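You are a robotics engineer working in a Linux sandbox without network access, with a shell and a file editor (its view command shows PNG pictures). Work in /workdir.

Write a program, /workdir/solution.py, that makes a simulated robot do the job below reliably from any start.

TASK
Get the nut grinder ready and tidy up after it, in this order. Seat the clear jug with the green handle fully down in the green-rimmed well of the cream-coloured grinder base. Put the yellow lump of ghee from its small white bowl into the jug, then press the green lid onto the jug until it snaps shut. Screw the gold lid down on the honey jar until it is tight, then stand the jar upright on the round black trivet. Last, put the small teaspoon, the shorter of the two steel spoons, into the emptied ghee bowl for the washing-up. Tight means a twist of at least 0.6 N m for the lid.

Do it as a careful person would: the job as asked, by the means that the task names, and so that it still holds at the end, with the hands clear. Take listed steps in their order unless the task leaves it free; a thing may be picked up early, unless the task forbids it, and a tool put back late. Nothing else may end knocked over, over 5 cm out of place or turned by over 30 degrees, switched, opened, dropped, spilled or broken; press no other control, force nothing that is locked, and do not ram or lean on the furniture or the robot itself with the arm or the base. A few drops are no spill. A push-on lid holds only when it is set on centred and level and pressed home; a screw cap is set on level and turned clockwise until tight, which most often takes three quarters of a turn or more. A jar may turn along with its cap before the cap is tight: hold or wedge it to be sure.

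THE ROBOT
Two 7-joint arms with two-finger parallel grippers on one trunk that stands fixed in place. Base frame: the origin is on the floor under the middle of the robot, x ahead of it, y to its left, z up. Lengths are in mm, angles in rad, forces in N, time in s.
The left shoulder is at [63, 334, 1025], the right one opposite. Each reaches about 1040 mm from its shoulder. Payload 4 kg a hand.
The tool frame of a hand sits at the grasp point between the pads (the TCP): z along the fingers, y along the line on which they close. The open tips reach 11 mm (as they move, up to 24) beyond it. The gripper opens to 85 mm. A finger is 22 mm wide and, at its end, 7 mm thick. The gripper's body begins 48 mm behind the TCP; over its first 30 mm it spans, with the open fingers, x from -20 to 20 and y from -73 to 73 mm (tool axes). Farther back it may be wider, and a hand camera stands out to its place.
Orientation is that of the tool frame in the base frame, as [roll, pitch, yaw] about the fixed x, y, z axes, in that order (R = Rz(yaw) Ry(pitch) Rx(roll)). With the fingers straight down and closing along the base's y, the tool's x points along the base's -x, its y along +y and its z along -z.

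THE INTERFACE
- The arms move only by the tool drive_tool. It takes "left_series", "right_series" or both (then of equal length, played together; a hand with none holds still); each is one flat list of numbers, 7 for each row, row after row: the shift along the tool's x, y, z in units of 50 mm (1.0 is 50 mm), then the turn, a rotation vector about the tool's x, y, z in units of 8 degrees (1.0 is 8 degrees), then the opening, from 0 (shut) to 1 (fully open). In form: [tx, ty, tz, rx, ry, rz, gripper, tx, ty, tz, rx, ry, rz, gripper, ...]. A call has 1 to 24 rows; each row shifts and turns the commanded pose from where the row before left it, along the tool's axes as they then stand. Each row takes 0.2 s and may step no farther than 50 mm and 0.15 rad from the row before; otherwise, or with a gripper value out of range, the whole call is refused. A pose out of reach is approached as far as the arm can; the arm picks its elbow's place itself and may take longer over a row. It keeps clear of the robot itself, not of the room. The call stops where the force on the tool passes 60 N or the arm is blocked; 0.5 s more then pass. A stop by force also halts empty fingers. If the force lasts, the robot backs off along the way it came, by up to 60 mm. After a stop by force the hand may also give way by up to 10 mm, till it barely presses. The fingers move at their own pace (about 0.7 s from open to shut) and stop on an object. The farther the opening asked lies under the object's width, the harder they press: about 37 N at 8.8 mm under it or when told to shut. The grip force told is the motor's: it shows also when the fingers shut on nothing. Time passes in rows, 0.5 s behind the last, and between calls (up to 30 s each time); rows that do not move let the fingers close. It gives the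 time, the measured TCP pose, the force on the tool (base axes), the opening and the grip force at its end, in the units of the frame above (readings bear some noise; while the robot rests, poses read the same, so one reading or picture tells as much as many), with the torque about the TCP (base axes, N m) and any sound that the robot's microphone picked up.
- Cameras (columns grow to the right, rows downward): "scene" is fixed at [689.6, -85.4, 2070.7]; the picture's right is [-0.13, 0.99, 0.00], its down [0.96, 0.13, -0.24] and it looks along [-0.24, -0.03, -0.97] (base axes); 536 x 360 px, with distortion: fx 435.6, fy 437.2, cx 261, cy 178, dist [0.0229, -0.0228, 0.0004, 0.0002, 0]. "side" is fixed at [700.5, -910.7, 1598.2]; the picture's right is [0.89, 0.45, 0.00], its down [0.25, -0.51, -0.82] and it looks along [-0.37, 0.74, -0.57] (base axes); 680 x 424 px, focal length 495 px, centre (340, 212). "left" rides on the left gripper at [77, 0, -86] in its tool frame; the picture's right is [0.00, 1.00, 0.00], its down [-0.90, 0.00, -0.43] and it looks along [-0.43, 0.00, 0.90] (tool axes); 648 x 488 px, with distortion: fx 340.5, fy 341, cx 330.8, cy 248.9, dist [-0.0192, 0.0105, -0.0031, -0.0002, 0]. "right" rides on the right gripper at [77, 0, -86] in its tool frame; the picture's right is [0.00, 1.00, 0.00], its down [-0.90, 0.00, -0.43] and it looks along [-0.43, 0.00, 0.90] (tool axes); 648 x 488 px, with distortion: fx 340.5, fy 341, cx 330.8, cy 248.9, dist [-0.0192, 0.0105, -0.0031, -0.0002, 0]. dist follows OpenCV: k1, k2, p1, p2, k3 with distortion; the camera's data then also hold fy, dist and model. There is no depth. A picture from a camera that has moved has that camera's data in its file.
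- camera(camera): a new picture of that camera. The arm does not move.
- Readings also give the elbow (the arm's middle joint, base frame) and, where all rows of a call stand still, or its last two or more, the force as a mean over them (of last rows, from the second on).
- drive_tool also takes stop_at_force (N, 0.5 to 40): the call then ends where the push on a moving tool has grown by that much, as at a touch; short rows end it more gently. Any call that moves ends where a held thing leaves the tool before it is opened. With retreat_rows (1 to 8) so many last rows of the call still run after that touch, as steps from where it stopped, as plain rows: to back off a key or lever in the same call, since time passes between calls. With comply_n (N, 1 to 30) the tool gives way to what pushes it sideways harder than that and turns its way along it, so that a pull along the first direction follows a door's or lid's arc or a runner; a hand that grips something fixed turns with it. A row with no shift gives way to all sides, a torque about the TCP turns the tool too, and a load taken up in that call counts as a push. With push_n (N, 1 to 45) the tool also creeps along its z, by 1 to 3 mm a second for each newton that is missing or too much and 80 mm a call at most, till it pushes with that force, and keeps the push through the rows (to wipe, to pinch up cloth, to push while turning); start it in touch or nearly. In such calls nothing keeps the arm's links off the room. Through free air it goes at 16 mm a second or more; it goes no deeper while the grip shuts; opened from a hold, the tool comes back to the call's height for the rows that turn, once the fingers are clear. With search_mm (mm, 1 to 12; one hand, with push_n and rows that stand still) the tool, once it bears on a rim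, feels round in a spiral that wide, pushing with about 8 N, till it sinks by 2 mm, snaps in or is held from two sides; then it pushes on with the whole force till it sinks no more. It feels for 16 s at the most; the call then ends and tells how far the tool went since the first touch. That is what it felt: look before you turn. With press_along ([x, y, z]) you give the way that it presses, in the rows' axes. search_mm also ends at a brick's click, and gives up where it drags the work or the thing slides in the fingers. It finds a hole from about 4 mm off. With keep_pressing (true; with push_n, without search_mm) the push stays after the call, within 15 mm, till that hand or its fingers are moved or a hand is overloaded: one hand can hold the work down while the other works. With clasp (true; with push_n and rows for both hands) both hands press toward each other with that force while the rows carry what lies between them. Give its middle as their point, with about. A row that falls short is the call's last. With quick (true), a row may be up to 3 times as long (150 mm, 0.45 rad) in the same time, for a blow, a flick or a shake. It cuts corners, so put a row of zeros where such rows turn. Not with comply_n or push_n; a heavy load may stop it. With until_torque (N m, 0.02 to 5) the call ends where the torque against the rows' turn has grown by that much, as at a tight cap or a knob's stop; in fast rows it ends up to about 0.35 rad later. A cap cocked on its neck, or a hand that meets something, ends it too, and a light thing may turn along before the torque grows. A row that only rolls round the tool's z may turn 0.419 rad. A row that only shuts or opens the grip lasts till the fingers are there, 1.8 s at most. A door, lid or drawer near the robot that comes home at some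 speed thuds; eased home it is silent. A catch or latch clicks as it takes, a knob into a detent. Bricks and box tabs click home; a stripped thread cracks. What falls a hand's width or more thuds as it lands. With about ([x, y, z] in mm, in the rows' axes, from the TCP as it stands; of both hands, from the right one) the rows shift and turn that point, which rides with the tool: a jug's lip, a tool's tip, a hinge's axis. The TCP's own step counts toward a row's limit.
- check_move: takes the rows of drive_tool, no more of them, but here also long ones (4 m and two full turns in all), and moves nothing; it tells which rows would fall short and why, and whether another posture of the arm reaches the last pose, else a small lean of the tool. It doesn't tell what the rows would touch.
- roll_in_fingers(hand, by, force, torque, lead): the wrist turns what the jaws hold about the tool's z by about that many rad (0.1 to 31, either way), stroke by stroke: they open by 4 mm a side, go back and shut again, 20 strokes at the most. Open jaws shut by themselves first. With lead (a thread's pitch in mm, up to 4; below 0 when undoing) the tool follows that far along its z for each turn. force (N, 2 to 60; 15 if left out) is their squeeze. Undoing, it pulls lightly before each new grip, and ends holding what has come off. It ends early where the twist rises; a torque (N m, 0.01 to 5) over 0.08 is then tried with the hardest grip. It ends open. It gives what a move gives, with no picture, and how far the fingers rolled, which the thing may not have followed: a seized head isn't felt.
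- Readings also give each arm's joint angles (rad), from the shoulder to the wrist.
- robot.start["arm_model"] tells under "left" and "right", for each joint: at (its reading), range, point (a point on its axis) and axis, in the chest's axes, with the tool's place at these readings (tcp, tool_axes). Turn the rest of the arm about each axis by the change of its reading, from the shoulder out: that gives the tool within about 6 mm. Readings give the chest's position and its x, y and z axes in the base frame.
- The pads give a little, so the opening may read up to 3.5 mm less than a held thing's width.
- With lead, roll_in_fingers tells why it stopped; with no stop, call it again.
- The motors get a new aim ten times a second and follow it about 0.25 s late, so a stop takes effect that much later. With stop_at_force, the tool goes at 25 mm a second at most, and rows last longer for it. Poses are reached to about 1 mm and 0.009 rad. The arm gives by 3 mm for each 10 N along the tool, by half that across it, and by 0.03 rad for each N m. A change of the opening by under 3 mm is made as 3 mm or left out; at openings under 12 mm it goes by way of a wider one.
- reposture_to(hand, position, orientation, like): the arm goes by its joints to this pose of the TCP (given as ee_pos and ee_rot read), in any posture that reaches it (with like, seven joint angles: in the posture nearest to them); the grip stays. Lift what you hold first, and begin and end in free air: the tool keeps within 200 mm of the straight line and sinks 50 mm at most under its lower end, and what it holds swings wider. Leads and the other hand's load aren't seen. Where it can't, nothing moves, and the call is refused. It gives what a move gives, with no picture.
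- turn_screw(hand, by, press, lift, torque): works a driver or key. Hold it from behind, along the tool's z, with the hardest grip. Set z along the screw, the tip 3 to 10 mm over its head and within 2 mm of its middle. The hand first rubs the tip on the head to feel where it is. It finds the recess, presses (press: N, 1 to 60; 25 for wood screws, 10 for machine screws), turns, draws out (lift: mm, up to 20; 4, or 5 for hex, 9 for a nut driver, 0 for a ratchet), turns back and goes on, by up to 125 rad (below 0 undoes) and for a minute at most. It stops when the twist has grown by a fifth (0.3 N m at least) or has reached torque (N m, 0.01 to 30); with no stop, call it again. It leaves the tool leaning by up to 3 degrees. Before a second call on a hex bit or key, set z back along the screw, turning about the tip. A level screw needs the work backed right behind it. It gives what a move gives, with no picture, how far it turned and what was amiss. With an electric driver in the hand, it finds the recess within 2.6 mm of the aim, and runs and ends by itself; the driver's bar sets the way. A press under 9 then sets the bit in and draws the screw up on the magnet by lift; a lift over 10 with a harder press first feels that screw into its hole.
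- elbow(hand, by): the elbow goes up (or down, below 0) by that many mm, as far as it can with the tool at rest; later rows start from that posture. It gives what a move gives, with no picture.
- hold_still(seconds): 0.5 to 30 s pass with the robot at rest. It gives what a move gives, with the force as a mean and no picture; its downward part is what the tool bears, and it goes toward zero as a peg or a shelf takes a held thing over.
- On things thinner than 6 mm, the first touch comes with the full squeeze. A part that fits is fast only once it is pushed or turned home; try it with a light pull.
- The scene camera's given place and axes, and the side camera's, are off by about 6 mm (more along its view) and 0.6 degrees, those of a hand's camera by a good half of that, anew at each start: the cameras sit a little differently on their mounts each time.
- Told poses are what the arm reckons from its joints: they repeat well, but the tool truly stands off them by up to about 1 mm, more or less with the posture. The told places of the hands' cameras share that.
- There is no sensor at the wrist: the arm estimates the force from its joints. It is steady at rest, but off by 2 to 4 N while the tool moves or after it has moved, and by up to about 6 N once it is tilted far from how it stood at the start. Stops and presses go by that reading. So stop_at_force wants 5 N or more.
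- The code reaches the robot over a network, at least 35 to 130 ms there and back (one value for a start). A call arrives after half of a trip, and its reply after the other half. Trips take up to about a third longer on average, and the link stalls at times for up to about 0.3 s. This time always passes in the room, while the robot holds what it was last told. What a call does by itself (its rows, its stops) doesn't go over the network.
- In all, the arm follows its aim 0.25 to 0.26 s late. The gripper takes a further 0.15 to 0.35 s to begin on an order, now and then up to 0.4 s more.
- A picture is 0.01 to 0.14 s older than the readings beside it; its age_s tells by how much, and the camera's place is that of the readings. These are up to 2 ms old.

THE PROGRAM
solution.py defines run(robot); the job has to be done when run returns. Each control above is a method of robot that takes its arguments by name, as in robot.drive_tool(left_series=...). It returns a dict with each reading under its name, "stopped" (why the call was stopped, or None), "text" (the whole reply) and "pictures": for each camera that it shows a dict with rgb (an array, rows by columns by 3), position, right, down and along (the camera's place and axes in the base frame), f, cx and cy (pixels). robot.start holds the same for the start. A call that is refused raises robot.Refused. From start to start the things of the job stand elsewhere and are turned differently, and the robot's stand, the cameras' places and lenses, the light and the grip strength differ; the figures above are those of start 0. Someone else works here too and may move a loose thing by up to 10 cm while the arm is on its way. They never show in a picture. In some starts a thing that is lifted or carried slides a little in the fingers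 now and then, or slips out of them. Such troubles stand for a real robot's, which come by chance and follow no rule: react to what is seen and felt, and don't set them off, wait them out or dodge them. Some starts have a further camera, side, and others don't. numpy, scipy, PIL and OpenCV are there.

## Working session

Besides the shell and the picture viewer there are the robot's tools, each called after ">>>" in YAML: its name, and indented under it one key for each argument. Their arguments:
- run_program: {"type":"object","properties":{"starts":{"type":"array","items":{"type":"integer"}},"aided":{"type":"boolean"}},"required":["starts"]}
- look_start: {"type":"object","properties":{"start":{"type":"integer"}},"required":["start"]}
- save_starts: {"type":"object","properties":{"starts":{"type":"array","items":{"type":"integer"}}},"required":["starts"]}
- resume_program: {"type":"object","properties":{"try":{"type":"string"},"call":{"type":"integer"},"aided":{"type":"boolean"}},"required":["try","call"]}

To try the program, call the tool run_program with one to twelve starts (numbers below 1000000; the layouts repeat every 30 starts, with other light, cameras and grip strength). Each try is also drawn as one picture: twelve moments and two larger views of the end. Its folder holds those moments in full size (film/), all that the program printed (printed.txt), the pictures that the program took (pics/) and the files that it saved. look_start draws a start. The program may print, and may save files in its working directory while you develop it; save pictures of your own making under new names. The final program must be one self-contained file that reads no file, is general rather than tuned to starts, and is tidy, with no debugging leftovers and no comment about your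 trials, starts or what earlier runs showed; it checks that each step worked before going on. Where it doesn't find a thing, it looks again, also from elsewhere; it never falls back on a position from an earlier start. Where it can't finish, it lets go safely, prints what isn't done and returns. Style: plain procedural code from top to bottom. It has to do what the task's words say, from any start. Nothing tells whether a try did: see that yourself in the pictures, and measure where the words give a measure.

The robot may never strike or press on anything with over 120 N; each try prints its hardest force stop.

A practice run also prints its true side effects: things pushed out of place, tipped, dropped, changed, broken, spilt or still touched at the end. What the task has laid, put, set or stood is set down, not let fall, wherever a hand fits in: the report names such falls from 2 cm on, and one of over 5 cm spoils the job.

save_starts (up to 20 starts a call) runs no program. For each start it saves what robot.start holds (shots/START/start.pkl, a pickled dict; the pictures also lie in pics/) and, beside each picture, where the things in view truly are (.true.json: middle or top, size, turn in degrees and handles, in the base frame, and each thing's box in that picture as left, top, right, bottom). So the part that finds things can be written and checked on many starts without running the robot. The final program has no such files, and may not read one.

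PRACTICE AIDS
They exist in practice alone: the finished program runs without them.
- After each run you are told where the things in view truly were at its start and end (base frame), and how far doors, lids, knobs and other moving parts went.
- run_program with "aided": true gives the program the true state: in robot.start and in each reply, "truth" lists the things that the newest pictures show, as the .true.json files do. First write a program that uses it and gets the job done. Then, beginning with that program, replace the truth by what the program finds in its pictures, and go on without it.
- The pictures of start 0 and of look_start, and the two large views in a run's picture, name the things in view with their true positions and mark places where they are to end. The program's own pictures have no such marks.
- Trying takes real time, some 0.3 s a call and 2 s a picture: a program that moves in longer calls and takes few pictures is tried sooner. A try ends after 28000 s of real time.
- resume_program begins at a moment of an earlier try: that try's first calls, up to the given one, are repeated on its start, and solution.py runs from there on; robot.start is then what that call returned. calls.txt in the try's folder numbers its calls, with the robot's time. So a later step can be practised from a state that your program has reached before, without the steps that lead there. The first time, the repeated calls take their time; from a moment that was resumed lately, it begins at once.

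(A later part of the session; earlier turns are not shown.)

```bash
cd /workdir; sed -n 850,1260p dev/final.py
```

```text
        move(hand, p + (rim + 8) * UP, R, step=10)
        if not move(hand, p - 12 * UP, step=2, touch=touch):
            raise Setback("there is nothing underneath to set it on")
        if feel and pose(hand)[0][2] > p[2] + 0.55 * rim:
            drive(hand, [[0] * 7], push_n=5, search_mm=4)
            S["aim"][hand] = (pose(hand)[0], R)
        if pose(hand)[0][2] < p[2] + 0.55 * rim:
            return
        move(hand, p + (rim + 8) * UP, step=10)
        resync(hand)
    raise Setback("it does not go in")


def put_back(hand):
    """Sets down what a hand holds where it was taken from."""
    if hand in S["taken"] and S[hand + "_finger_force"] > 1 and S[hand + "_grip_width"] > 1.2:
        p, R, opening, carry = S["taken"][hand]
        if norm(pose(hand)[0] - p) > 4 and travel(hand, p + 20 * UP, R, carry, step=20):
            move(hand, p - 20 * UP, step=2, touch=5)
        grip(hand, opening)
    S["taken"].pop(hand, None)


def recover():
    """Empties the hands and takes them out of the way. The right one first makes room if the left is at the jar."""
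    actions = [(withdraw, "right"), (park, "right")] if is_sideways("left") else []
    for action, hand in actions + [(action, hand) for hand in SHOULDER for action in (put_back, withdraw, park)]:
        try:
            action(hand)
        except (Setback, S["robot"].Refused) as trouble:
            print(f"While clearing the {hand} hand: {trouble}")


# ------------------------------------------------------------------------------------------------------ the steps

def note_seated(jug):
    S["tall"]["jug"] = (jug["xy"], 68, 212)
    S["tall"]["handle"] = (jug["xy"] + 84 * unit(jug["turn"]), 18, 175)


def seat_jug():
    """Pinches the jug's wall and lowers it into the well, with its handle toward the robot."""
    if "well" not in S["place"]:
        locate("right", "well")
    jug = locate("right", "jug")
    if jug["foot"] == IN_WELL and norm(jug["xy"] - S["place"]["well"]) < 6:
        note_seated(jug)
        return True
    if jug["foot"] == 0:
        locate("right", "well")
    well = S["place"]["well"]
    S["tall"]["grinder"] = (well, 78, 90)
    options = []
    for spot in jug["turn"] + np.arange(60, 301, 15):
        p = at(jug["xy"] + 60 * unit(spot), TABLE + jug["foot"] + 98)
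        for heading in (spot + 90, spot - 90):
            for swing in np.array([165, 180, 195]) - jug["turn"]:
                before, after = wrap(heading - outward("right", p)), wrap(heading + swing - outward("right", well))
                cost = max(abs(before), abs(after)) + 0.2 * abs(before - after)
                options.append((cost, p, orient(heading, -3 * unit(spot)), swing))
    p, R, swing = best_grasp(options, 32)
    reach_down("right", jug, p, R, 32, slack=2)
    carry = TABLE + 218
    grasp = take("right", jug, (1.5, 6), carry)
    rise("right", min(p[2] + 25, carry), step=10)
    rise("right", carry, step=20)
    R = about_z(swing) @ R
    move("right", at(well - (R @ grasp[0])[:2], carry), R, step=25, turn=6)
    lower_into("right", held_jug, grasp, well, IN_WELL, rim=14, hop=3, touch=7)
    release("right", 25)
    withdraw("right")
    S["place"]["jug"] = well
    return False


def carry_ghee(p, R, step, touch=None):
    """Moves with the ghee, closing the fingers further whenever it yields to them."""
    while True:
        try:
            return move("left", p, R, step, touch=touch)
        except Slipped:
            grip("left", max(S["opening"]["left"] - 4, 12))
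            if S["left_finger_force"] < 1:
                raise


def add_ghee():
    """Takes the ghee with a light grip, and lets it go as deep in the jug as the hand fits."""
    jug = locate("left", "jug")
    if area_of(jug["view"], "yellow", jug["xy"], 58, IN_WELL + 30) > 250:
        return True
    ghee = locate("left", "ghee")
    in_bowl = best_fit([ghee["view"]], "bowl", ghee["xy"], 35)["score"] > 0.9
    opening = 58 if in_bowl else 72
    p = at(ghee["xy"], TABLE + 30)
    reach_down("left", ghee, p, upright_grasp("left", p, opening), opening, slack=45)
    S["place"].setdefault("bowl", ghee["xy"])
    remember_grasp("left", TABLE + 240)
    p, R = S["aim"]["left"]
    for width in np.arange(opening - 3.5, 14, -3.3):
        grip("left", width)
        if 49 < width < 56:
            p = p - 2 * UP
            try:
                move("left", p, R)
            except Slipped:
                pass
        if width < 40 and S["left_finger_force"] > 4.5:
            break
    else:
        raise Setback("the fingers missed the ghee")
    carry_ghee(p + 45 * UP, R, 10)
    carry_ghee(at(p, TABLE + 240), within_reach("left", at(p, TABLE + 240), R), 25)
    out = outward("left", jug["xy"])
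    p = at(jug["xy"], TABLE + 240)
    carry_ghee(p, within_reach("left", p, orient(out, 12 * unit(out))), 25)
    confirm("left", jug)
    p = at(p, TABLE + 188)
    R = within_reach("left", p, orient(out))
    carry_ghee(p, R, 15)
    carry_ghee(p - 33 * UP, R, 5, touch=5)
    release("left", 50)
    grip("left", 35)
    rise("left", step=20)
    return False


def close_jug():
    """Sets the green lid on the jug, level and centred, and presses until it snaps."""
    lid = locate("right", "green lid")
    on_jug = lid["foot"] >= ON_JUG and norm(lid["xy"] - S["place"]["jug"]) < 3
    if on_jug and "snap" in S["heard"]:
        return True
    if lid["foot"] == 0:
        note_seated(locate("right", "jug"))
    jug = S["place"]["jug"]
    # With the fingertips down on the lid, its round knob cannot roll between the pads.
    p = at(lid["xy"], TABLE + lid["foot"] + 29)
    R = upright_grasp("right", p, 44)
    reach_down("right", lid, p, R, 44, slack=14)
    carry = TABLE + 245
    grasp = take("right", lid, (28, 37), carry)
    S["heard"] = ""
    if not (on_jug and lid["foot"] == ON_JUG):
        rise("right", min(p[2] + 30, carry), step=10)
        R = about_z(outward("right", jug) - outward("right", p)) @ R
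        rise("right", carry, step=25)
        move("right", at(jug - (R @ grasp[0])[:2], carry), R, step=25)
        lower_into("right", held_green_lid, grasp, jug, ON_JUG + 1, rim=8, hop=1.2, touch=10)
    del S["taken"]["right"]
    S["place"]["green lid"] = jug
    for _ in range(18):
        if "snap" in S["heard"] or S["right_force"][2] > 36:
            break
        shift("right", -2 * UP)
    move("right", at(S["aim"]["right"][0], pose("right")[0][2]))
    release("right", 50)
    withdraw("right")
    return False


def reach_for_jar(name):
    """Brings the open left hand round the jar from the side, while the right camera watches its honey or its lid."""
    xy = locate("right", name)["xy"]
    park("right")
    S["opening"]["left"] = 85
    turn_sideways()
    R = from_side(side_heading(xy))
    move("left", at(xy, HIGH - 25) - 80 * R[:, 2], R, step=25)
    jar = follow("right", name)
    if jar is None or norm(jar["xy"] - xy) > 5:
        raise Setback("the jar is no longer where it was")
    p = at(jar["xy"], TABLE + 47 + (ON_TRIVET if jar["foot"] > ON_JAR else 0))
    for gap, lift in ((80, 90), (80, 0), (40, 0), (0, 0)):
        if move("left", p - gap * R[:, 2] + lift * UP, step=5, touch=9):
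            raise Setback("something bars the way to the jar")
        confirm("right", jar)
    return jar


def take_jar(name):
    for _ in range(4):
        try:
            jar = reach_for_jar(name)
        except Setback as trouble:
            print(f"Setback while reaching for the jar: {trouble}")
            park("right")
            withdraw("left")
        else:
            return jar, take("left", jar, (64, 72), JAR_CARRY)
    raise Setback("the jar cannot be taken")


def move_jar(p, R, **options):
    """Moves with the jar. If it slides down through the fingers it has come to stand, and is let go at once."""
    try:
        touched = move("left", p, R, **options)
        if S["left_grip_width"] > 64 and S["left_finger_force"] > 10:
            return touched
    except Slipped:
        pass
    release("left", 85)
    raise Setback("the jar slid out of the fingers")


def carry_jar(xy, lid=None):
    """Lifts the jar a little and takes it over a place, in short stages so that it is not dragged if it slips.

    Given how its lid sat in the fingers, it also sees how far the jar has sunk in them, and lifts it the more.
    """
    p, R = S["aim"]["left"]
    heading = heading_and_lean(R)[0]
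    swing = min(side_heading(xy) - heading, 0)
    count = 1 + int(max(norm(xy - p[:2]) / 25, -swing / 8))
    for share in np.arange(count + 1) / count:
        sunk = 0 if lid is None else (R @ (lid[0] - held_gold_lid(take_view("left"), *lid)[0]))[2]
        R = from_side(heading + share * swing)
        move_jar(at(p[:2] + share * (xy - p[:2]), JAR_CARRY + np.clip(sunk, 0, 25)), R, step=9, turn=4)


def set_jar_down(foot):
    p, R = S["aim"]["left"]
    p = at(p, TABLE + foot + 47)
    if not move_jar(p - 22 * UP, R, step=2, touch=6) or pose("left")[0][2] > p[2] + 30:
        raise Setback("the jar does not come to stand where it should")


def let_jar_go():
    release("left", 85)
    withdraw("left")
    park("left")


def twist():
    """The twist between the two hands, in N m."""
    return (S["right_moment"][2] - S["left_moment"][2]) / 2


def turn_lid(xy, start, end, most):
    """Turns the gold lid in strokes from heading start to end, by most degrees or until tight. Tells whether tight."""
    way = np.sign(start - end)
    slack = twist()
    tight = False
    while most > 0 and not tight:
        heading, p = start, at(xy, TABLE + 102)
        move("right", p + 2 * UP, orient(heading))
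        grip("right", 0)
        if not 55 < S["right_grip_width"] < 62 or S["left_grip_width"] < 64:
            grip("right", 68)
            raise Setback("the fingers missed the gold lid")
        move("right", p)
        while way * (heading - end) > 0.5 and most > 0 and not tight:
            by = min(abs(heading - end), 8 if twist() - slack < 0.3 else 2)
            heading, most, p = heading - way * by, most - by, p - way * by / 100 * UP
            move("right", p, orient(heading))
            S["screwed"] = max(S["screwed"] + way * by, 0)
            tight = way > 0 and twist() - slack > TIGHT
        grip("right", 68)
    return tight


def close_jar():
    """Sets the gold lid on the jar and screws it tight, with the left hand holding the jar."""
    trivet = locate("left", "trivet")["xy"]
    lid = locate("right", "gold lid")
    capped = lid["foot"] >= ON_JAR
    if not capped:
        S["tall"]["jar"] = (locate("right", "honey")["xy"], 37, 100)
        p = at(lid["xy"], TABLE + lid["foot"] + 21)
        R = upright_grasp("right", p, 76)
        reach_down("right", lid, p, R, 76, slack=3)
        grasp = take("right", lid, (55, 62))
        shift("right", 25 * UP, step=10)
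    jar, _ = take_jar("gold lid" if capped else "honey")

    # Both hands need room, away from the grinder and within the right arm's reach.
    well = S["place"]["well"]
    if norm(jar["xy"] - well) < 225 or norm(jar["xy"] - SHOULDER["right"][:2]) > 630 or jar["foot"] > ON_JAR:
        spot = well + 235 * unit(angle(trivet - well))
        carry_jar(spot)
        move_jar(at(spot, JAR_CARRY), from_side(side_heading(spot)), turn=4)
        set_jar_down(0)
        jar = {**jar, "xy": spot, "foot": min(jar["foot"], ON_JAR)}
    jar = refine([look("right", jar["xy"])], jar, 14)
    if jar["score"] < THINGS[jar["name"]]["close"][0]:
        raise Setback("the jar is not in the left hand")
    xy = S["place"]["honey"] = jar["xy"]

    facing = heading_and_lean(S["aim"]["left"][1])[0]
    start, end = facing + 35, max(facing - 35, outward("right", xy) - 168)
    middle = orient((start + end) / 2)
    if capped:
        S["opening"]["right"] = 68
    p = at(xy - [0, 30], HIGH)
    move("right", p, within_reach("right", p, middle), step=25)
    move("right", at(xy, TABLE + 150), orient(start), step=25)
    if not capped:
        lower_into("right", held_gold_lid, grasp, xy, ON_JAR + 2, rim=7, hop=1.2, touch=5, feel=True)
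        S["screwed"], S["place"]["gold lid"] = 0, xy
        release("right", 68)
        resync("right")
        confirm("right", {**jar, "name": "gold lid", "foot": ON_JAR + 2})
    tight = turn_lid(xy, start, end, 720)
    cocked = tight and S["screwed"] < 120
    if cocked:
        turn_lid(xy, end, start, S["screwed"] + 45)
    move("right", at(xy, TABLE + 145), middle, step=15)
    if cocked or not tight:
        raise Setback("the gold lid did not take its thread")
    park("right")
    let_jar_go()
    return True


def stand_jar():
    """Stands the jar in the middle of the trivet."""
    lid = locate("left", "gold lid")
    trivet = locate("left", "trivet")["xy"]
    if lid["foot"] == ON_JAR + ON_TRIVET and norm(lid["xy"] - trivet) < 35:
        S["tall"]["jar"] = (lid["xy"], 37, 120)
        return True
    if lid["foot"] < ON_JAR:
        raise Setback("the gold lid is off the jar")
    _, grasp = take_jar("gold lid")
    park("right")
    carry_jar(trivet, grasp)
    trivet = watch("right", "trivet", outward("right", trivet))
    park("right")
    carry_jar(trivet, grasp)
    set_jar_down(ON_TRIVET)
    S["place"]["gold lid"] = trivet
    let_jar_go()
    return False


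def over_bowl(bowl, tip):
    """The pose at which the held teaspoon's tip is at the bottom of the bowl, with its handle raised."""
    out = outward("right", bowl)
    for lean in range(35, 70):
        R = orient(out, lean * unit(out))
        p = at(bowl - 6 * unit(out), TABLE + 12) - R @ tip
        if reaches("right", p + 20 * UP, R):
            break
    return p, R


def clear_spoon():
    """Takes the teaspoon by its neck and lays it in the bowl, head first."""
    bowl = locate("left", "bowl")
    if area_of(bowl["view"], "streaked", bowl["xy"], 45, 25) > 150:
        return True
    spoon = locate("right", "teaspoon")
    along = unit(spoon["turn"])
    neck = at(spoon["xy"] + 5 * along, TABLE + 2.5)
    options = []
    for lean in [np.zeros(2), *12 * unit(np.arange(0, 360, 45)), *24 * unit(np.arange(0, 360, 45))]:
        R = within_reach("right", neck + 80 * UP, orient(spoon["turn"] + 180, lean))
        options.append((3 * norm(lean), neck - 23 * R[:, 2], R))
    reach_down("right", spoon, *best_grasp(options, 28), 28, slack=8)
    foot, axes = take("right", spoon, (1.5, 14))
    tip = foot + axes @ at(57 * along, 9.5)
    shift("right", 30 * UP, step=10)
    p, R = over_bowl(bowl["xy"], tip)
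    before = at(p[:2] - 80 * unit(outward("right", p)), HIGH)
    rise("right", step=30)
    move("right", before, within_reach("right", before, R), step=30)
    move("right", p + 70 * UP, within_reach("right", p + 70 * UP, R), step=20)
    p, R = over_bowl(watch("left", "bowl", -60), tip)
    move("right", p + 70 * UP, within_reach("right", p + 70 * UP, R), step=20)
    move("right", p + 20 * UP, R, step=10)
    if not move("right", p - 25 * UP, step=2, touch=5):
        raise Setback("the teaspoon did not meet the bowl")
    release("right", 25)
    withdraw("right")
    return False


STEPS = [(seat_jug, "seat the jug in the grinder's well"),
         (add_ghee, "put the ghee into the jug"),
         (close_jug, "press the green lid onto the jug"),
         (close_jar, "screw the gold lid tight on the honey jar"),
         (stand_jar, "stand the jar on the trivet"),
         (clear_spoon, "put the teaspoon into the ghee bowl")]


def run(robot):
    S.clear()
    S.update(robot=robot, heard="", seat={}, place={}, tall={}, taken={}, barred=[], screwed=0)
    note(robot.start)
    S["aim"] = {hand: pose(hand) for hand in SHOULDER}
    S["opening"] = {hand: 85 for hand in SHOULDER}
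    for number, (step, task) in enumerate(STEPS):
        for _ in range(8):
            try:
                if len(S["seat"]) < 2:
                    survey()
                if step():
                    break
            except (Setback, robot.Refused) as trouble:
                print(f"Setback while trying to {task}: {trouble}")
                recover()
        else:
            recover()
            print("Not done: " + "; ".join(task for _, task in STEPS[number:]))
            return
    recover()
    print("All done.")
```

```bash
cd /workdir; cat dev/shim.py; cat dev/dbg.sh sm.sh sm2.sh; cat dev/x4.py; ls runs; df -h /workdir | tail -1
```

```text
# ---- development shim
import pickle
_log = open("log.txt", "w")
def print(*a):
    _log.write(" ".join(str(x) for x in a) + "\n"); _log.flush()
np.set_printoptions(suppress=True, precision=1, linewidth=200)
T = {}; D = {"n": 0, "t": 0}
TN = {'well':'grinder well','green lid':'grinder lid','gold lid':'lid','trivet':'trivet','jar':'honey jar','honey':'honey jar','jug':'grinder jug','bowl':'ghee bowl','ghee':'ghee lump','teaspoon':'teaspoon'}
def _tru(name):
    t = T.get(TN[name])
    if not t: return np.full(3, np.nan)
    c = np.array(t.get("centre", t.get("top")), float)
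    if name == "jug": c[:2] -= 21.6 * unit(t["yaw"])
    return c
_note = note
def note(r):
    for t in r.get("truth") or []: T[t["name"]] = t
    D["t"] = r.get("time"); D["r"] = r
    return _note(r)
_drive = drive
def drive(hand, rows, **o):
    r = _drive(hand, rows, **o)
    extra = [l[:110] for l in r["text"].split("\n") if not l.startswith(("left_", "right_", "time", "chest", "left joints", "right joints", "truth", "head"))]
    print(f"{r['time']} {hand[0]} n{len(rows)} {r[hand+'_ee_pos']} F{r[hand+'_force']} w{r[hand+'_grip_width']} f{r[hand+'_finger_force']} tw{twist():.2f} J{np.round(r[hand+'_joint angles'],1).tolist()} {extra or ''}")
    return r
_take_view = take_view
def take_view(hand):
    import sys
    v = _take_view(hand)
    f = sys._getframe(1); names = []
    while f and len(names) < 5: names.append(f.f_code.co_name); f = f.f_back
    tag = next((n for n in names if n in ("survey", "follow", "confirm", "watch")), names[0] if names[0] not in ("view_from",) else "look")
    pic = dict(D["r"]["pictures"][hand]); pic.update(pose=pose(hand), hand=hand, width=S[hand + "_grip_width"], truth=dict(T), seat=S["seat"].get(hand))
    D["n"] += 1
    pickle.dump(pic, open(f"{D['n']:03d}_{tag}.pkl", "wb"))
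    return v
def _show(kind, f):
    print(f"  FIT {kind} #{D['n']} {f['name']} {f['xy']} foot {f['foot']} turn {f['turn']:.0f} score {f['score']:.2f} err {f['xy'] - _tru(f['name'])[:2]}")
_best_fit, _refine = best_fit, refine
def best_fit(views, *a):
    D["in"] = True; f = _best_fit(views, *a); D["in"] = False
    _show("survey" if len(views) > 1 else "look", f); return f
def refine(*a):
    f = _refine(*a)
    if not D.get("in"): _show("close", f)
    return f
def _held(fn, name):
    def g(view, foot, axes):
        f, a = fn(view, foot, axes)
        p, R = view["tool"]; t = T.get(TN[name]) or {"size": [0, 0, 0], "tilt": None}
        print(f"  HELD {name} slid {f - foot} turned {np.degrees(turn_between(axes, a))} err {p + R @ (f + a[:, 2] * t['size'][2] / 2) - _tru(name)} tilt {t['tilt']}")
        return f, a
    return g
held_jug, held_green_lid, held_gold_lid = _held(held_jug, "jug"), _held(held_green_lid, "green lid"), _held(held_gold_lid, "gold lid")
_area_of = area_of
def area_of(*a):
    x = _area_of(*a); print(f"  AREA {a[1]} {x:.0f}"); return x
_take_posture = take_posture
def take_posture(hand, *a, **k):
    _take_posture(hand, *a, **k); print("  POSTURE", hand, S[hand + "_joint angles"])
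def _step(fn):
    def g():
        print("=====", fn.__name__); return fn()
    return g
STEPS = [(_step(f), t) for f, t in STEPS]
cat /workdir/dev/final.py /workdir/dev/shim.py > /workdir/solution.py
# short summary of a run log
for d in "$@"; do echo "#### $d"; grep -E "=====|Setback|While|HELD|AREA|Not done|All done|heard|left the tool|Traceback" $d/log.txt | cut -c1-190; done
for d in "$@"; do echo "#### $d  $(grep -c HELD $d/log.txt) held"; grep -E "Setback|While|Not done|All done|Traceback|heard: [^s]" $d/log.txt | sed 's/ J\[[^]]*\]//' | cut -c1-170; done

# scratch: mimic slips of the jar
_move_jar = move_jar
PLAN = [("stage", 1), ("stage", 3), ("dist", 85), ("dist", 30)]
CNT = {"k": 0}
def move_jar(p, R, **o):
    CNT["k"] += 1
    if PLAN:
        kind, v = PLAN[0]
        d = norm(pose("left")[0][:2] - _tru("trivet")[:2])
        if (kind == "stage" and CNT["k"] == v + 1) or (kind == "dist" and d < v and CNT["k"] > 1):
            PLAN.pop(0)
            print("Setback MIMIC", kind, v, d)
            grip("left", 72); grip("left", 0)
    return _move_jar(p, R, **o)
_take_jar = take_jar
def take_jar(n):
    CNT["k"] = 0
    return _take_jar(n)
_survey = survey
def survey():
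    _survey()
    S["tall"]["jug"] = (_tru("jug")[:2], 68, 212)
STEPS = STEPS[4:5]
020_start105
021_start0
021_start105
022_start1
022_start10
022_start105
022_start117
023_start1
024_start1
025_start1
026_start0
027_start0
028_start0
029_start1
030_start105
030_start109
030_start110
030_start111
031_start122
031_start123
031_start124
031_start126
031_start127
031_start128
031_start129
031_start132
031_start133
031_start134
032_start122
032_start126
032_start127
032_start129
032_start134
032_start136
032_start137
032_start138
032_start142
032_start143
033_start126
033_start142
033_start143
033_start144
034_start143
/dev/vda        252G  6.1G   76G   8% /
```

```bash
cd /workdir; sh dev/dbg.sh; rm -rf runs/02*; python -c "import ast;ast.parse(open('solution.py').read())"
```

```text
(no output)
```

>>> run_program:
  starts: [145,146,148,149,155,161,171,173,176,180]
  aided: true

```text
start 145: the program ran to its end; ended at 634 s after 357 calls; force stops 0; side effects: none; picture: runs/035_start145/film.png
truly, at the start (base frame, mm): grinder jug middle [520.0, -378.0, 955.0], turned 90.0 degrees; grinder well top [430.0, -190.0, 973.0], turned 90.0 degrees; ghee lump middle [534.0, 286.0, 919.0]; honey jar middle [349.0, 21.0, 948.0], turned 110.0 degrees; trivet middle [330.0, 424.0, 909.0], turned 96.0 degrees; teaspoon middle [580.0, -230.0, 907.0], turned 90.0 degrees; ghee bowl middle [535.0, 285.0, 925.0], turned 90.0 degrees; nut grinder plug middle [337.0, -380.0, 978.0], turned 90.0 degrees; nut grinder middle [443.0, -190.0, 944.0], turned 90.0 degrees; lid middle [410.0, 110.0, 907.0], turned 90.0 degrees; nut grinder cord middle [372.0, -328.0, 910.0]; pulse key middle [519.0, -190.0, 931.0], slid to -0.0 (shut 0.0, open 2.0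); pumpkin seed bowl middle [540.0, 169.0, 925.0], turned 90.0 degrees; grinder beater middle [520.0, -398.0, 916.0], turned to 0.0 degrees (shut 0.0, open 360.0); cashew bowl middle [596.0, 68.0, 925.0], turned 90.0 degrees; date middle [624.0, 179.0, 947.0], turned 87.0 degrees
truly, at the end (base frame, mm): grinder jug middle [410.0, -185.0, 1029.0], turned 164.0 degrees; grinder well top [430.0, -190.0, 973.0], turned 90.0 degrees; ghee lump middle [451.0, -165.0, 997.0]; honey jar middle [332.0, 422.0, 966.0], turned 102.0 degrees; trivet middle [330.0, 424.0, 909.0], turned 96.0 degrees; teaspoon middle [562.0, 316.0, 942.0], turned -129.0 degrees; ghee bowl middle [536.0, 284.0, 925.0], turned 88.0 degrees; lid middle [332.0, 422.0, 1011.0], turned 70.0 degrees; nut grinder plug middle [337.0, -380.0, 978.0], turned 90.0 degrees; grinder lid middle [431.0, -191.0, 1093.0], turned 84.0 degrees; nut grinder cord middle [372.0, -328.0, 910.0]; side plate middle [430.0, -600.0, 910.0], turned 90.0 degrees; grinder beater middle [429.0, -190.0, 990.0], turned to 0.0 degrees (shut 0.0, open 360.0); wooden spatula middle [590.0, 495.0, 906.0], turned 178.0 degrees; nut grinder middle [443.0, -190.0, 944.0], turned 90.0 degrees; cardamom bowl middle [636.0, 342.0, 925.0], turned 90.0 degrees
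truly, parts that move: pulse key slides from 0 (shut) to 2 (open) mm: -0 at the start, -0 to -0 on the way, -0 at the end; grinder beater turns from 0 (shut) to 360 (open) degrees: 0 at the start, 0 to 0 on the way, 0 at the end; kitchen scale tare button slides from 0 (shut) to 2 (open) mm: -0 at the start, -0 to -0 on the way, -0 at the end

start 146: the program ran to its end; ended at 629 s after 350 calls; force stops 0; side effects: none; picture: runs/035_start146/film.png
truly, at the start (base frame, mm): grinder jug middle [520.0, -378.0, 955.0], turned 90.0 degrees; grinder well top [430.0, -190.0, 973.0], turned 90.0 degrees; ghee lump middle [534.0, 285.0, 919.0]; honey jar middle [310.0, -6.0, 948.0], turned 170.0 degrees; trivet middle [362.0, 290.0, 909.0], turned -173.0 degrees; teaspoon middle [580.0, -230.0, 907.0], turned 90.0 degrees; ghee bowl middle [535.0, 285.0, 925.0], turned 90.0 degrees; nut grinder plug middle [337.0, -380.0, 978.0], turned 90.0 degrees; nut grinder middle [443.0, -190.0, 944.0], turned 90.0 degrees; lid middle [410.0, 110.0, 907.0], turned 90.0 degrees; nut grinder cord middle [372.0, -328.0, 910.0]; pulse key middle [519.0, -190.0, 931.0], slid to -0.0 (shut 0.0, open 2.0); pumpkin seed bowl middle [540.0, 169.0, 925.0], turned 90.0 degrees; cashew bowl middle [596.0, 68.0, 925.0], turned 90.0 degrees; date middle [624.0, 179.0, 947.0], turned 87.0 degrees; date middle [607.0, 213.0, 941.0], turned 90.0 degrees
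truly, at the end (base frame, mm): grinder jug middle [411.0, -183.0, 1029.0], turned 165.0 degrees; grinder well top [430.0, -190.0, 973.0], turned 90.0 degrees; ghee lump middle [452.0, -172.0, 1003.0]; honey jar middle [364.0, 289.0, 966.0], turned -173.0 degrees; trivet middle [362.0, 290.0, 909.0], turned -173.0 degrees; teaspoon middle [560.0, 316.0, 942.0], turned -129.0 degrees; ghee bowl middle [536.0, 285.0, 925.0], turned 90.0 degrees; nut grinder plug middle [337.0, -380.0, 978.0], turned 90.0 degrees; lid middle [364.0, 289.0, 1011.0], turned 87.0 degrees; grinder lid middle [431.0, -189.0, 1093.0], turned 84.0 degrees; nut grinder cord middle [372.0, -328.0, 910.0]; side plate middle [430.0, -600.0, 910.0], turned 90.0 degrees; grinder beater middle [430.0, -188.0, 990.0], turned to -12.3 degrees (shut 0.0, open 360.0); wooden spatula middle [590.0, 495.0, 906.0], turned 178.0 degrees; nut grinder middle [443.0, -190.0, 944.0], turned 90.0 degrees; cardamom bowl middle [636.0, 342.0, 925.0], turned 90.0 degrees
truly, parts that move: pulse key slides from 0 (shut) to 2 (open) mm: -0 at the start, -0 to -0 on the way, -0 at the end; grinder beater turns from 0 (shut) to 360 (open) degrees: 0 at the start, -12.3 to 0 on the way, -12.3 at the end; kitchen scale tare button slides from 0 (shut) to 2 (open) mm: -0 at the start, -0 to -0 on the way, -0 at the end

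start 148: the program ran to its end; ended at 670 s after 384 calls; force stops 0; side effects: none; picture: runs/035_start148/film.png
truly, at the start (base frame, mm): grinder jug middle [520.0, -328.0, 955.0], turned 90.0 degrees; grinder well top [430.0, -140.0, 973.0], turned 90.0 degrees; ghee lump middle [534.0, 335.0, 919.0]; honey jar middle [317.0, -2.0, 948.0], turned 109.0 degrees; trivet middle [324.0, 448.0, 909.0], turned 5.0 degrees; teaspoon middle [580.0, -180.0, 907.0], turned 90.0 degrees; ghee bowl middle [535.0, 335.0, 925.0], turned 90.0 degrees; nut grinder plug middle [337.0, -330.0, 978.0], turned 90.0 degrees; lid middle [410.0, 160.0, 907.0], turned 90.0 degrees; nut grinder middle [443.0, -140.0, 944.0], turned 90.0 degrees; nut grinder cord middle [372.0, -278.0, 910.0]; pulse key middle [519.0, -140.0, 931.0], slid to -0.0 (shut 0.0, open 2.0); pumpkin seed bowl middle [540.0, 219.0, 925.0], turned 90.0 degrees; cashew bowl middle [596.0, 118.0, 925.0], turned 90.0 degrees; date middle [624.0, 229.0, 947.0], turned 87.0 degrees; date middle [607.0, 263.0, 941.0], turned 90.0 degrees
truly, at the end (base frame, mm): grinder jug middle [409.0, -136.0, 1029.0], turned 166.0 degrees; grinder well top [430.0, -140.0, 973.0], turned 90.0 degrees; ghee lump middle [449.0, -114.0, 998.0]; honey jar middle [323.0, 449.0, 966.0], turned 124.0 degrees; trivet middle [324.0, 448.0, 909.0], turned 4.0 degrees; teaspoon middle [560.0, 371.0, 942.0], turned -128.0 degrees; ghee bowl middle [536.0, 339.0, 925.0], turned 88.0 degrees; lid middle [323.0, 449.0, 1011.0], turned 85.0 degrees; nut grinder plug middle [337.0, -330.0, 978.0], turned 90.0 degrees; side plate middle [430.0, -550.0, 910.0], turned 90.0 degrees; nut grinder cord middle [372.0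, -278.0, 910.0]; grinder lid middle [430.0, -142.0, 1093.0], turned 86.0 degrees; wooden spatula middle [590.0, 545.0, 906.0], turned 178.0 degrees; cardamom bowl middle [636.0, 392.0, 925.0], turned 89.0 degrees; pumpkin seed bowl middle [540.0, 219.0, 925.0], turned 90.0 degrees; date middle [607.0, 263.0, 941.0], turned 90.0 degrees
truly, parts that move: pulse key slides from 0 (shut) to 2 (open) mm: -0 at the start, -0 to -0 on the way, -0 at the end; grinder beater turns from 0 (shut) to 360 (open) degrees: 0 at the start, -0.8 to 0.5 on the way, -0.8 at the end; kitchen scale tare button slides from 0 (shut) to 2 (open) mm: -0 at the start, -0 to -0 on the way, -0 at the end

start 149: the program ran to its end; ended at 633 s after 335 calls; force stops 0; side effects: none; picture: runs/035_start149/film.png
truly, at the start (base frame, mm): grinder jug middle [485.0, -398.0, 955.0], turned 91.0 degrees; grinder well top [430.0, -190.0, 973.0], turned 90.0 degrees; ghee lump middle [534.0, 285.0, 919.0]; honey jar middle [446.0, -53.0, 948.0], turned -178.0 degrees; trivet middle [354.0, 247.0, 909.0], turned -88.0 degrees; teaspoon middle [580.0, -230.0, 907.0], turned 90.0 degrees; ghee bowl middle [535.0, 285.0, 925.0], turned 90.0 degrees; nut grinder plug middle [337.0, -380.0, 978.0], turned 90.0 degrees; lid middle [410.0, 110.0, 907.0], turned 90.0 degrees; nut grinder middle [443.0, -190.0, 944.0], turned 90.0 degrees; nut grinder cord middle [372.0, -328.0, 910.0]; pumpkin seed bowl middle [540.0, 169.0, 925.0], turned 90.0 degrees; pulse key middle [519.0, -190.0, 931.0], slid to -0.0 (shut 0.0, open 2.0); grinder beater middle [486.0, -418.0, 916.0], turned to 0.0 degrees (shut 0.0, open 360.0); cashew bowl middle [596.0, 68.0, 925.0], turned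 90.0 degrees; date middle [624.0, 179.0, 947.0], turned 87.0 degrees
truly, at the end (base frame, mm): grinder jug middle [408.0, -184.0, 1029.0], turned 166.0 degrees; grinder well top [430.0, -190.0, 973.0], turned 90.0 degrees; ghee lump middle [447.0, -165.0, 1000.0]; honey jar middle [355.0, 245.0, 966.0], turned 169.0 degrees; trivet middle [354.0, 247.0, 909.0], turned -88.0 degrees; teaspoon middle [565.0, 319.0, 943.0], turned -132.0 degrees; ghee bowl middle [536.0, 286.0, 925.0], turned 86.0 degrees; nut grinder plug middle [337.0, -380.0, 978.0], turned 90.0 degrees; lid middle [355.0, 245.0, 1011.0], turned 93.0 degrees; grinder lid middle [429.0, -189.0, 1093.0], turned 84.0 degrees; nut grinder cord middle [372.0, -328.0, 910.0]; side plate middle [430.0, -600.0, 910.0], turned 90.0 degrees; wooden spatula middle [590.0, 495.0, 906.0], turned 178.0 degrees; nut grinder middle [443.0, -190.0, 944.0], turned 90.0 degrees; cardamom bowl middle [636.0, 342.0, 925.0], turned 90.0 degrees; pulse key middle [519.0, -190.0, 931.0], slid to -0.0 (shut 0.0, open 2.0)
truly, parts that move: pulse key slides from 0 (shut) to 2 (open) mm: -0 at the start, -0 to -0 on the way, -0 at the end; grinder beater turns from 0 (shut) to 360 (open) degrees: 0 at the start, -1.8 to 0 on the way, -1.8 at the end; hob power key slides from 0 (shut) to 2 (open) mm: -0 at the start, -0 to -0 on the way, -0 at the end; kitchen scale tare button slides from 0 (shut) to 2 (open) mm: -0 at the start, -0 to -0 on the way, -0 at the end

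start 155: the program ran to its end; ended at 598 s after 339 calls; force stops 0; side effects: none; picture: runs/035_start155/film.png
truly, at the start (base frame, mm): grinder jug middle [478.0, -329.0, 955.0], turned 85.0 degrees; grinder well top [430.0, -140.0, 973.0], turned 90.0 degrees; ghee lump middle [534.0, 335.0, 919.0]; honey jar middle [315.0, 29.0, 948.0], turned 118.0 degrees; trivet middle [375.0, 373.0, 909.0], turned 93.0 degrees; teaspoon middle [580.0, -180.0, 907.0], turned 90.0 degrees; ghee bowl middle [535.0, 335.0, 925.0], turned 90.0 degrees; nut grinder plug middle [337.0, -330.0, 978.0], turned 90.0 degrees; nut grinder middle [443.0, -140.0, 944.0], turned 90.0 degrees; nut grinder cord middle [372.0, -278.0, 910.0]; pulse key middle [519.0, -140.0, 931.0], slid to -0.0 (shut 0.0, open 2.0); lid middle [410.0, 160.0, 907.0], turned 90.0 degrees; grinder beater middle [476.0, -348.0, 916.0], turned to 0.0 degrees (shut 0.0, open 360.0); pumpkin seed bowl middle [540.0, 219.0, 925.0], turned 90.0 degrees; cashew bowl middle [596.0, 118.0, 925.0], turned 90.0 degrees; grinder lid middle [570.0, -20.0, 918.0], turned 90.0 degrees
truly, at the end (base frame, mm): grinder jug middle [410.0, -134.0, 1029.0], turned 166.0 degrees; grinder well top [430.0, -140.0, 973.0], turned 90.0 degrees; ghee lump middle [444.0, -115.0, 1001.0]; honey jar middle [374.0, 372.0, 966.0], turned 143.0 degrees; trivet middle [375.0, 373.0, 909.0], turned 93.0 degrees; teaspoon middle [556.0, 370.0, 942.0], turned -121.0 degrees; ghee bowl middle [537.0, 336.0, 925.0], turned 94.0 degrees; lid middle [374.0, 372.0, 1011.0], turned 91.0 degrees; nut grinder plug middle [337.0, -330.0, 978.0], turned 90.0 degrees; side plate middle [430.0, -550.0, 910.0],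 turned 90.0 degrees; nut grinder cord middle [372.0, -278.0, 910.0]; grinder lid middle [430.0, -139.0, 1093.0], turned 86.0 degrees; wooden spatula middle [590.0, 545.0, 906.0], turned 178.0 degrees; cardamom bowl middle [636.0, 392.0, 925.0], turned 90.0 degrees; pumpkin seed bowl middle [540.0, 219.0, 925.0], turned 90.0 degrees; date middle [607.0, 263.0, 941.0], turned 90.0 degrees
truly, parts that move: pulse key slides from 0 (shut) to 2 (open) mm: -0 at the start, -0 to -0 on the way, -0 at the end; grinder beater turns from 0 (shut) to 360 (open) degrees: 0 at the start, 0 to 0.2 on the way, 0.2 at the end; kitchen scale tare button slides from 0 (shut) to 2 (open) mm: -0 at the start, -0 to -0 on the way, -0 at the end

start 161: the program ran to its end; ended at 644 s after 350 calls; force stops 0; side effects: none; picture: runs/035_start161/film.png
truly, at the start (base frame, mm): grinder jug middle [570.0, -278.0, 955.0], turned 90.0 degrees; grinder well top [480.0, -90.0, 973.0], turned 90.0 degrees; ghee lump middle [584.0, 385.0, 919.0]; honey jar middle [400.0, 96.0, 948.0], turned 140.0 degrees; trivet middle [402.0, 410.0, 909.0], turned 132.0 degrees; teaspoon middle [630.0, -130.0, 907.0], turned 90.0 degrees; ghee bowl middle [585.0, 385.0, 925.0], turned 90.0 degrees; nut grinder plug middle [387.0, -280.0, 978.0], turned 90.0 degrees; nut grinder middle [493.0, -90.0, 944.0], turned 90.0 degrees; nut grinder cord middle [422.0, -228.0, 910.0]; lid middle [460.0, 210.0, 907.0], turned 90.0 degrees; pulse key middle [569.0, -90.0, 931.0], slid to -0.0 (shut 0.0, open 2.0); pumpkin seed bowl middle [590.0, 269.0, 925.0], turned 90.0 degrees; grinder beater middle [570.0, -298.0, 916.0], turned to 0.0 degrees (shut 0.0, open 360.0); cashew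 bowl middle [646.0, 168.0, 925.0], turned 90.0 degrees; grinder lid middle [620.0, 30.0, 918.0], turned 90.0 degrees
truly, at the end (base frame, mm): grinder jug middle [459.0, -85.0, 1029.0], turned 166.0 degrees; grinder well top [480.0, -90.0, 973.0], turned 90.0 degrees; ghee lump middle [493.0, -58.0, 1000.0]; honey jar middle [405.0, 409.0, 966.0], turned 152.0 degrees; trivet middle [402.0, 410.0, 909.0], turned 132.0 degrees; teaspoon middle [608.0, 412.0, 941.0], turned -127.0 degrees; ghee bowl middle [585.0, 383.0, 925.0], turned 89.0 degrees; lid middle [405.0, 409.0, 1011.0], turned 99.0 degrees; nut grinder plug middle [387.0, -280.0, 978.0], turned 90.0 degrees; side plate middle [480.0, -500.0, 910.0], turned 90.0 degrees; nut grinder cord middle [422.0, -228.0, 910.0]; grinder lid middle [480.0, -90.0, 1093.0], turned 86.0 degrees; pumpkin seed bowl middle [590.0, 269.0, 925.0], turned 90.0 degrees; date middle [657.0, 313.0, 941.0], turned 90.0 degrees; wooden spatula middle [640.0, 595.0, 906.0], turned 178.0 degrees; cardamom bowl middle [686.0, 442.0, 925.0], turned 90.0 degrees
truly, parts that move: pulse key slides from 0 (shut) to 2 (open) mm: -0 at the start, -0 to -0 on the way, -0 at the end; grinder beater turns from 0 (shut) to 360 (open) degrees: 0 at the start, 0 to 2.5 on the way, 2.5 at the end; kitchen scale tare button slides from 0 (shut) to 2 (open) mm: -0 at the start, -0 to -0 on the way, -0 at the end

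start 171: the program ran to its end; ended at 624 s after 346 calls; force stops 0; side effects: none; picture: runs/035_start171/film.png
truly, at the start (base frame, mm): grinder jug middle [520.0, -278.0, 955.0], turned 90.0 degrees; grinder well top [430.0, -90.0, 973.0], turned 90.0 degrees; ghee lump middle [534.0, 385.0, 919.0]; honey jar middle [314.0, 265.0, 948.0], turned -26.0 degrees; trivet middle [328.0, 434.0, 909.0], turned -168.0 degrees; teaspoon middle [580.0, -130.0, 907.0], turned 90.0 degrees; ghee bowl middle [535.0, 385.0, 925.0], turned 90.0 degrees; nut grinder plug middle [337.0, -280.0, 978.0], turned 90.0 degrees; nut grinder middle [443.0, -90.0, 944.0], turned 90.0 degrees; lid middle [410.0, 210.0, 907.0], turned 90.0 degrees; nut grinder cord middle [372.0, -228.0, 910.0]; pulse key middle [519.0, -90.0, 931.0], slid to -0.0 (shut 0.0, open 2.0); pumpkin seed bowl middle [540.0, 269.0, 925.0], turned 90.0 degrees; grinder beater middle [520.0, -298.0, 916.0], turned to 0.0 degrees (shut 0.0, open 360.0); cashew bowl middle [596.0, 168.0, 925.0], turned 90.0 degrees; grinder lid middle [570.0, 30.0, 918.0], turned 90.0 degrees
truly, at the end (base frame, mm): grinder jug middle [410.0, -83.0, 1029.0], turned 165.0 degrees; grinder well top [430.0, -90.0, 973.0], turned 90.0 degrees; ghee lump middle [430.0, -88.0, 1018.0]; honey jar middle [329.0, 433.0, 966.0], turned -28.0 degrees; trivet middle [328.0, 434.0, 909.0], turned -168.0 degrees; teaspoon middle [561.0, 416.0, 942.0], turned -128.0 degrees; ghee bowl middle [536.0, 386.0, 925.0], turned 85.0 degrees; lid middle [329.0, 433.0, 1011.0], turned 131.0 degrees; nut grinder plug middle [337.0, -280.0, 978.0], turned 90.0 degrees; side plate middle [430.0, -500.0, 910.0], turned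 90.0 degrees; nut grinder cord middle [372.0, -228.0, 910.0]; pumpkin seed bowl middle [540.0, 269.0, 925.0], turned 90.0 degrees; date middle [607.0, 313.0, 941.0], turned 90.0 degrees; grinder lid middle [430.0, -89.0, 1093.0], turned 88.0 degrees; wooden spatula middle [590.0, 595.0, 906.0], turned 178.0 degrees; cardamom bowl middle [636.0, 442.0, 925.0], turned 90.0 degrees
truly, parts that move: pulse key slides from 0 (shut) to 2 (open) mm: -0 at the start, -0 to -0 on the way, -0 at the end; grinder beater turns from 0 (shut) to 360 (open) degrees: 0 at the start, 0 to 0.3 on the way, 0.3 at the end; kitchen scale tare button slides from 0 (shut) to 2 (open) mm: -0 at the start, -0 to -0 on the way, -0 at the end

start 173: the program ran to its end; ended at 583 s after 334 calls; force stops 0; side effects: none; picture: runs/035_start173/film.png
truly, at the start (base frame, mm): grinder jug middle [570.0, -328.0, 955.0], turned 90.0 degrees; grinder well top [480.0, -140.0, 973.0], turned 90.0 degrees; ghee lump middle [584.0, 335.0, 919.0]; honey jar middle [354.0, 78.0, 948.0], turned -70.0 degrees; trivet middle [382.0, 304.0, 909.0], turned 76.0 degrees; teaspoon middle [630.0, -180.0, 907.0], turned 90.0 degrees; ghee bowl middle [585.0, 335.0, 925.0], turned 90.0 degrees; lid middle [460.0, 160.0, 907.0], turned 90.0 degrees; nut grinder plug middle [387.0, -330.0, 978.0], turned 90.0 degrees; nut grinder middle [493.0, -140.0, 944.0], turned 90.0 degrees; nut grinder cord middle [422.0, -278.0, 910.0]; pulse key middle [569.0, -140.0, 931.0], slid to -0.0 (shut 0.0, open 2.0); pumpkin seed bowl middle [590.0, 219.0, 925.0], turned 90.0 degrees; cashew bowl middle [646.0, 118.0, 925.0], turned 90.0 degrees; date middle [674.0, 229.0, 947.0], turned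 87.0 degrees; date middle [657.0, 263.0, 941.0], turned 90.0 degrees
truly, at the end (base frame, mm): grinder jug middle [460.0, -135.0, 1029.0], turned 167.0 degrees; grinder well top [480.0, -140.0, 973.0], turned 90.0 degrees; ghee lump middle [504.0, -112.0, 1002.0]; honey jar middle [381.0, 306.0, 966.0], turned -78.0 degrees; trivet middle [382.0, 304.0, 909.0], turned 76.0 degrees; teaspoon middle [607.0, 370.0, 942.0], turned -123.0 degrees; ghee bowl middle [587.0, 336.0, 925.0], turned 97.0 degrees; lid middle [381.0, 306.0, 1011.0], turned 73.0 degrees; nut grinder plug middle [387.0, -330.0, 978.0], turned 90.0 degrees; side plate middle [480.0, -550.0, 910.0], turned 90.0 degrees; nut grinder cord middle [422.0, -278.0, 910.0]; grinder lid middle [481.0, -140.0, 1093.0], turned 86.0 degrees; wooden spatula middle [640.0, 545.0, 906.0], turned 178.0 degrees; nut grinder middle [493.0, -140.0, 944.0], turned 90.0 degrees; pumpkin seed bowl middle [590.0, 219.0, 925.0], turned 90.0 degrees; cardamom bowl middle [686.0, 392.0, 925.0], turned 89.0 degrees
truly, parts that move: pulse key slides from 0 (shut) to 2 (open) mm: -0 at the start, -0 to -0 on the way, -0 at the end; grinder beater turns from 0 (shut) to 360 (open) degrees: 0 at the start, 0 to 1.2 on the way, 1.2 at the end; kitchen scale tare button slides from 0 (shut) to 2 (open) mm: -0 at the start, -0 to -0 on the way, -0 at the end

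start 176: the program ran to its end; ended at 615 s after 334 calls; force stops 0; side effects: none; picture: runs/035_start176/film.png
truly, at the start (base frame, mm): grinder jug middle [520.0, -378.0, 955.0], turned 90.0 degrees; grinder well top [430.0, -190.0, 973.0], turned 90.0 degrees; ghee lump middle [534.0, 286.0, 919.0]; honey jar middle [310.0, -6.0, 948.0], turned 170.0 degrees; trivet middle [362.0, 290.0, 909.0], turned -173.0 degrees; teaspoon middle [580.0, -230.0, 907.0], turned 90.0 degrees; ghee bowl middle [535.0, 285.0, 925.0], turned 90.0 degrees; nut grinder middle [443.0, -190.0, 944.0], turned 90.0 degrees; nut grinder plug middle [337.0, -380.0, 978.0], turned 90.0 degrees; lid middle [410.0, 110.0, 907.0], turned 90.0 degrees; nut grinder cord middle [372.0, -328.0, 910.0]; pulse key middle [519.0, -190.0, 931.0], slid to -0.0 (shut 0.0, open 2.0); pumpkin seed bowl middle [540.0, 169.0, 925.0], turned 90.0 degrees; cashew bowl middle [596.0, 68.0, 925.0], turned 90.0 degrees; grinder lid middle [570.0, -70.0, 918.0], turned 90.0 degrees; date middle [624.0, 179.0, 947.0], turned 87.0 degrees
truly, at the end (base frame, mm): grinder jug middle [410.0, -183.0, 1029.0], turned 165.0 degrees; grinder well top [430.0, -190.0, 973.0], turned 90.0 degrees; ghee lump middle [451.0, -167.0, 1001.0]; honey jar middle [363.0, 289.0, 966.0], turned -174.0 degrees; trivet middle [362.0, 290.0, 909.0], turned -173.0 degrees; teaspoon middle [560.0, 323.0, 943.0], turned -124.0 degrees; ghee bowl middle [536.0, 286.0, 925.0], turned 94.0 degrees; nut grinder plug middle [337.0, -380.0, 978.0], turned 90.0 degrees; lid middle [363.0, 289.0, 1011.0], turned 95.0 degrees; grinder lid middle [430.0, -189.0, 1093.0], turned 84.0 degrees; nut grinder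 cord middle [372.0, -328.0, 910.0]; side plate middle [430.0, -600.0, 910.0], turned 90.0 degrees; grinder beater middle [429.0, -188.0, 990.0], turned to -0.8 degrees (shut 0.0, open 360.0); wooden spatula middle [590.0, 495.0, 906.0], turned 178.0 degrees; nut grinder middle [443.0, -190.0, 944.0], turned 90.0 degrees; cardamom bowl middle [636.0, 342.0, 925.0], turned 90.0 degrees
truly, parts that move: pulse key slides from 0 (shut) to 2 (open) mm: -0 at the start, -0 to -0 on the way, -0 at the end; grinder beater turns from 0 (shut) to 360 (open) degrees: 0 at the start, -0.8 to 0.7 on the way, -0.8 at the end; kitchen scale tare button slides from 0 (shut) to 2 (open) mm: -0 at the start, -0 to -0 on the way, -0 at the end

start 180: the program ran to its end; ended at 632 s after 338 calls; force stops 0; side effects: none; picture: runs/035_start180/film.png
truly, at the start (base frame, mm): grinder jug middle [570.0, -378.0, 955.0], turned 90.0 degrees; grinder well top [480.0, -190.0, 973.0], turned 90.0 degrees; ghee lump middle [584.0, 285.0, 919.0]; honey jar middle [486.0, -28.0, 948.0], turned 128.0 degrees; trivet middle [400.0, 341.0, 909.0], turned -114.0 degrees; teaspoon middle [630.0, -230.0, 907.0], turned 90.0 degrees; ghee bowl middle [585.0, 285.0, 925.0], turned 90.0 degrees; lid middle [460.0, 110.0, 907.0], turned 90.0 degrees; nut grinder plug middle [387.0, -380.0, 978.0], turned 90.0 degrees; nut grinder middle [493.0, -190.0, 944.0], turned 90.0 degrees; pumpkin seed bowl middle [590.0, 169.0, 925.0], turned 90.0 degrees; nut grinder cord middle [422.0, -328.0, 910.0]; cashew bowl middle [646.0, 68.0, 925.0], turned 90.0 degrees; date middle [657.0, 213.0, 941.0], turned 90.0 degrees; pulse key middle [569.0, -190.0, 931.0], slid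 to -0.0 (shut 0.0, open 2.0); date middle [674.0, 179.0, 947.0], turned 87.0 degrees
truly, at the end (base frame, mm): grinder jug middle [460.0, -184.0, 1029.0], turned 165.0 degrees; grinder well top [480.0, -190.0, 973.0], turned 90.0 degrees; ghee lump middle [502.0, -167.0, 1001.0]; honey jar middle [400.0, 338.0, 966.0], turned 113.0 degrees; trivet middle [400.0, 341.0, 909.0], turned -114.0 degrees; teaspoon middle [613.0, 321.0, 943.0], turned -126.0 degrees; ghee bowl middle [588.0, 285.0, 925.0], turned 97.0 degrees; lid middle [400.0, 338.0, 1011.0], turned 102.0 degrees; nut grinder plug middle [387.0, -380.0, 978.0], turned 90.0 degrees; grinder lid middle [481.0, -189.0, 1093.0], turned 83.0 degrees; nut grinder cord middle [422.0, -328.0, 910.0]; side plate middle [480.0, -600.0, 910.0], turned 90.0 degrees; grinder beater middle [479.0, -188.0, 990.0], turned to -9.3 degrees (shut 0.0, open 360.0); nut grinder middle [493.0, -190.0, 944.0], turned 90.0 degrees; wooden spatula middle [640.0, 495.0, 906.0], turned 178.0 degrees; pulse key middle [569.0, -190.0, 931.0], slid to -0.0 (shut 0.0, open 2.0)
truly, parts that move: pulse key slides from 0 (shut) to 2 (open) mm: -0 at the start, -0 to -0 on the way, -0 at the end; grinder beater turns from 0 (shut) to 360 (open) degrees: 0 at the start, -9.3 to 0 on the way, -9.3 at the end; kitchen scale tare button slides from 0 (shut) to 2 (open) mm: -0 at the start, -0 to -0 on the way, -0 at the end
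```

```bash
cd /workdir; sh sm2.sh runs/035_*; for d in runs/035_*; do grep HELD $d/log.txt | grep gold | awk -v d=$d '{print d, $0}' | cut -c1-140 | tail -1; done
```

```text
#### runs/035_start145  22 held
All done.
#### runs/035_start146  17 held
All done.
#### runs/035_start148  21 held
Setback while trying to seat the jug in the grinder's well: something bars the way to the jug
Setback while trying to put the ghee into the jug: stopped in row 4 (left hand): the held thing left the tool; the commanded pose is now the measured one
All done.
#### runs/035_start149  15 held
All done.
#### runs/035_start155  18 held
All done.
#### runs/035_start161  17 held
Setback while trying to seat the jug in the grinder's well: the fingers missed the jug
All done.
#### runs/035_start171  18 held
All done.
#### runs/035_start173  16 held
All done.
#### runs/035_start176  17 held
All done.
#### runs/035_start180  19 held
All done.
runs/035_start145   HELD gold lid slid [-1.2 -0.   1.5] turned [ 0.2 -0.2  0.5] err [ 0.4 -0.7 -0.2] tilt 0
runs/035_start146   HELD gold lid slid [-1.2 -1.9  0.3] turned [-0.  -0.1 -0. ] err [2.  0.  0.2] tilt 0
runs/035_start148   HELD gold lid slid [-1.2  1.  -0.5] turned [ 0.2 -0.2  0.6] err [-0.9 -0.5  0.8] tilt 0
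runs/035_start149   HELD gold lid slid [-1.7 -0.4  4. ] turned [ 0.  -2.1  0.1] err [ 1.1 -0.1  0.2] tilt 2
runs/035_start155   HELD gold lid slid [-3.2  0.6  1.9] turned [ 0.1 -0.2  0.2] err [-0.2 -0.5 -0.2] tilt 0
runs/035_start161   HELD gold lid slid [-0.4  0.3  1.1] turned [0.2 0.3 0.6] err [-0.1 -0.3  0.6] tilt 0
runs/035_start171   HELD gold lid slid [-0.6 -0.4  3.3] turned [0.2 0.1 0.7] err [ 0.6 -0.4 -0.2] tilt 0
runs/035_start173   HELD gold lid slid [-2.2 -0.5 -0.8] turned [ 0.1 -0.5  0.3] err [ 1.   1.  -0.5] tilt 0
runs/035_start176   HELD gold lid slid [-1.  -0.2  1.4] turned [0.  0.1 0. ] err [0.3 1.1 0.3] tilt 0
runs/035_start180   HELD gold lid slid [-1.   0.5  2. ] turned [0.2 0.3 0.6] err [ 0.9 -0.1  0.3] tilt 0
```

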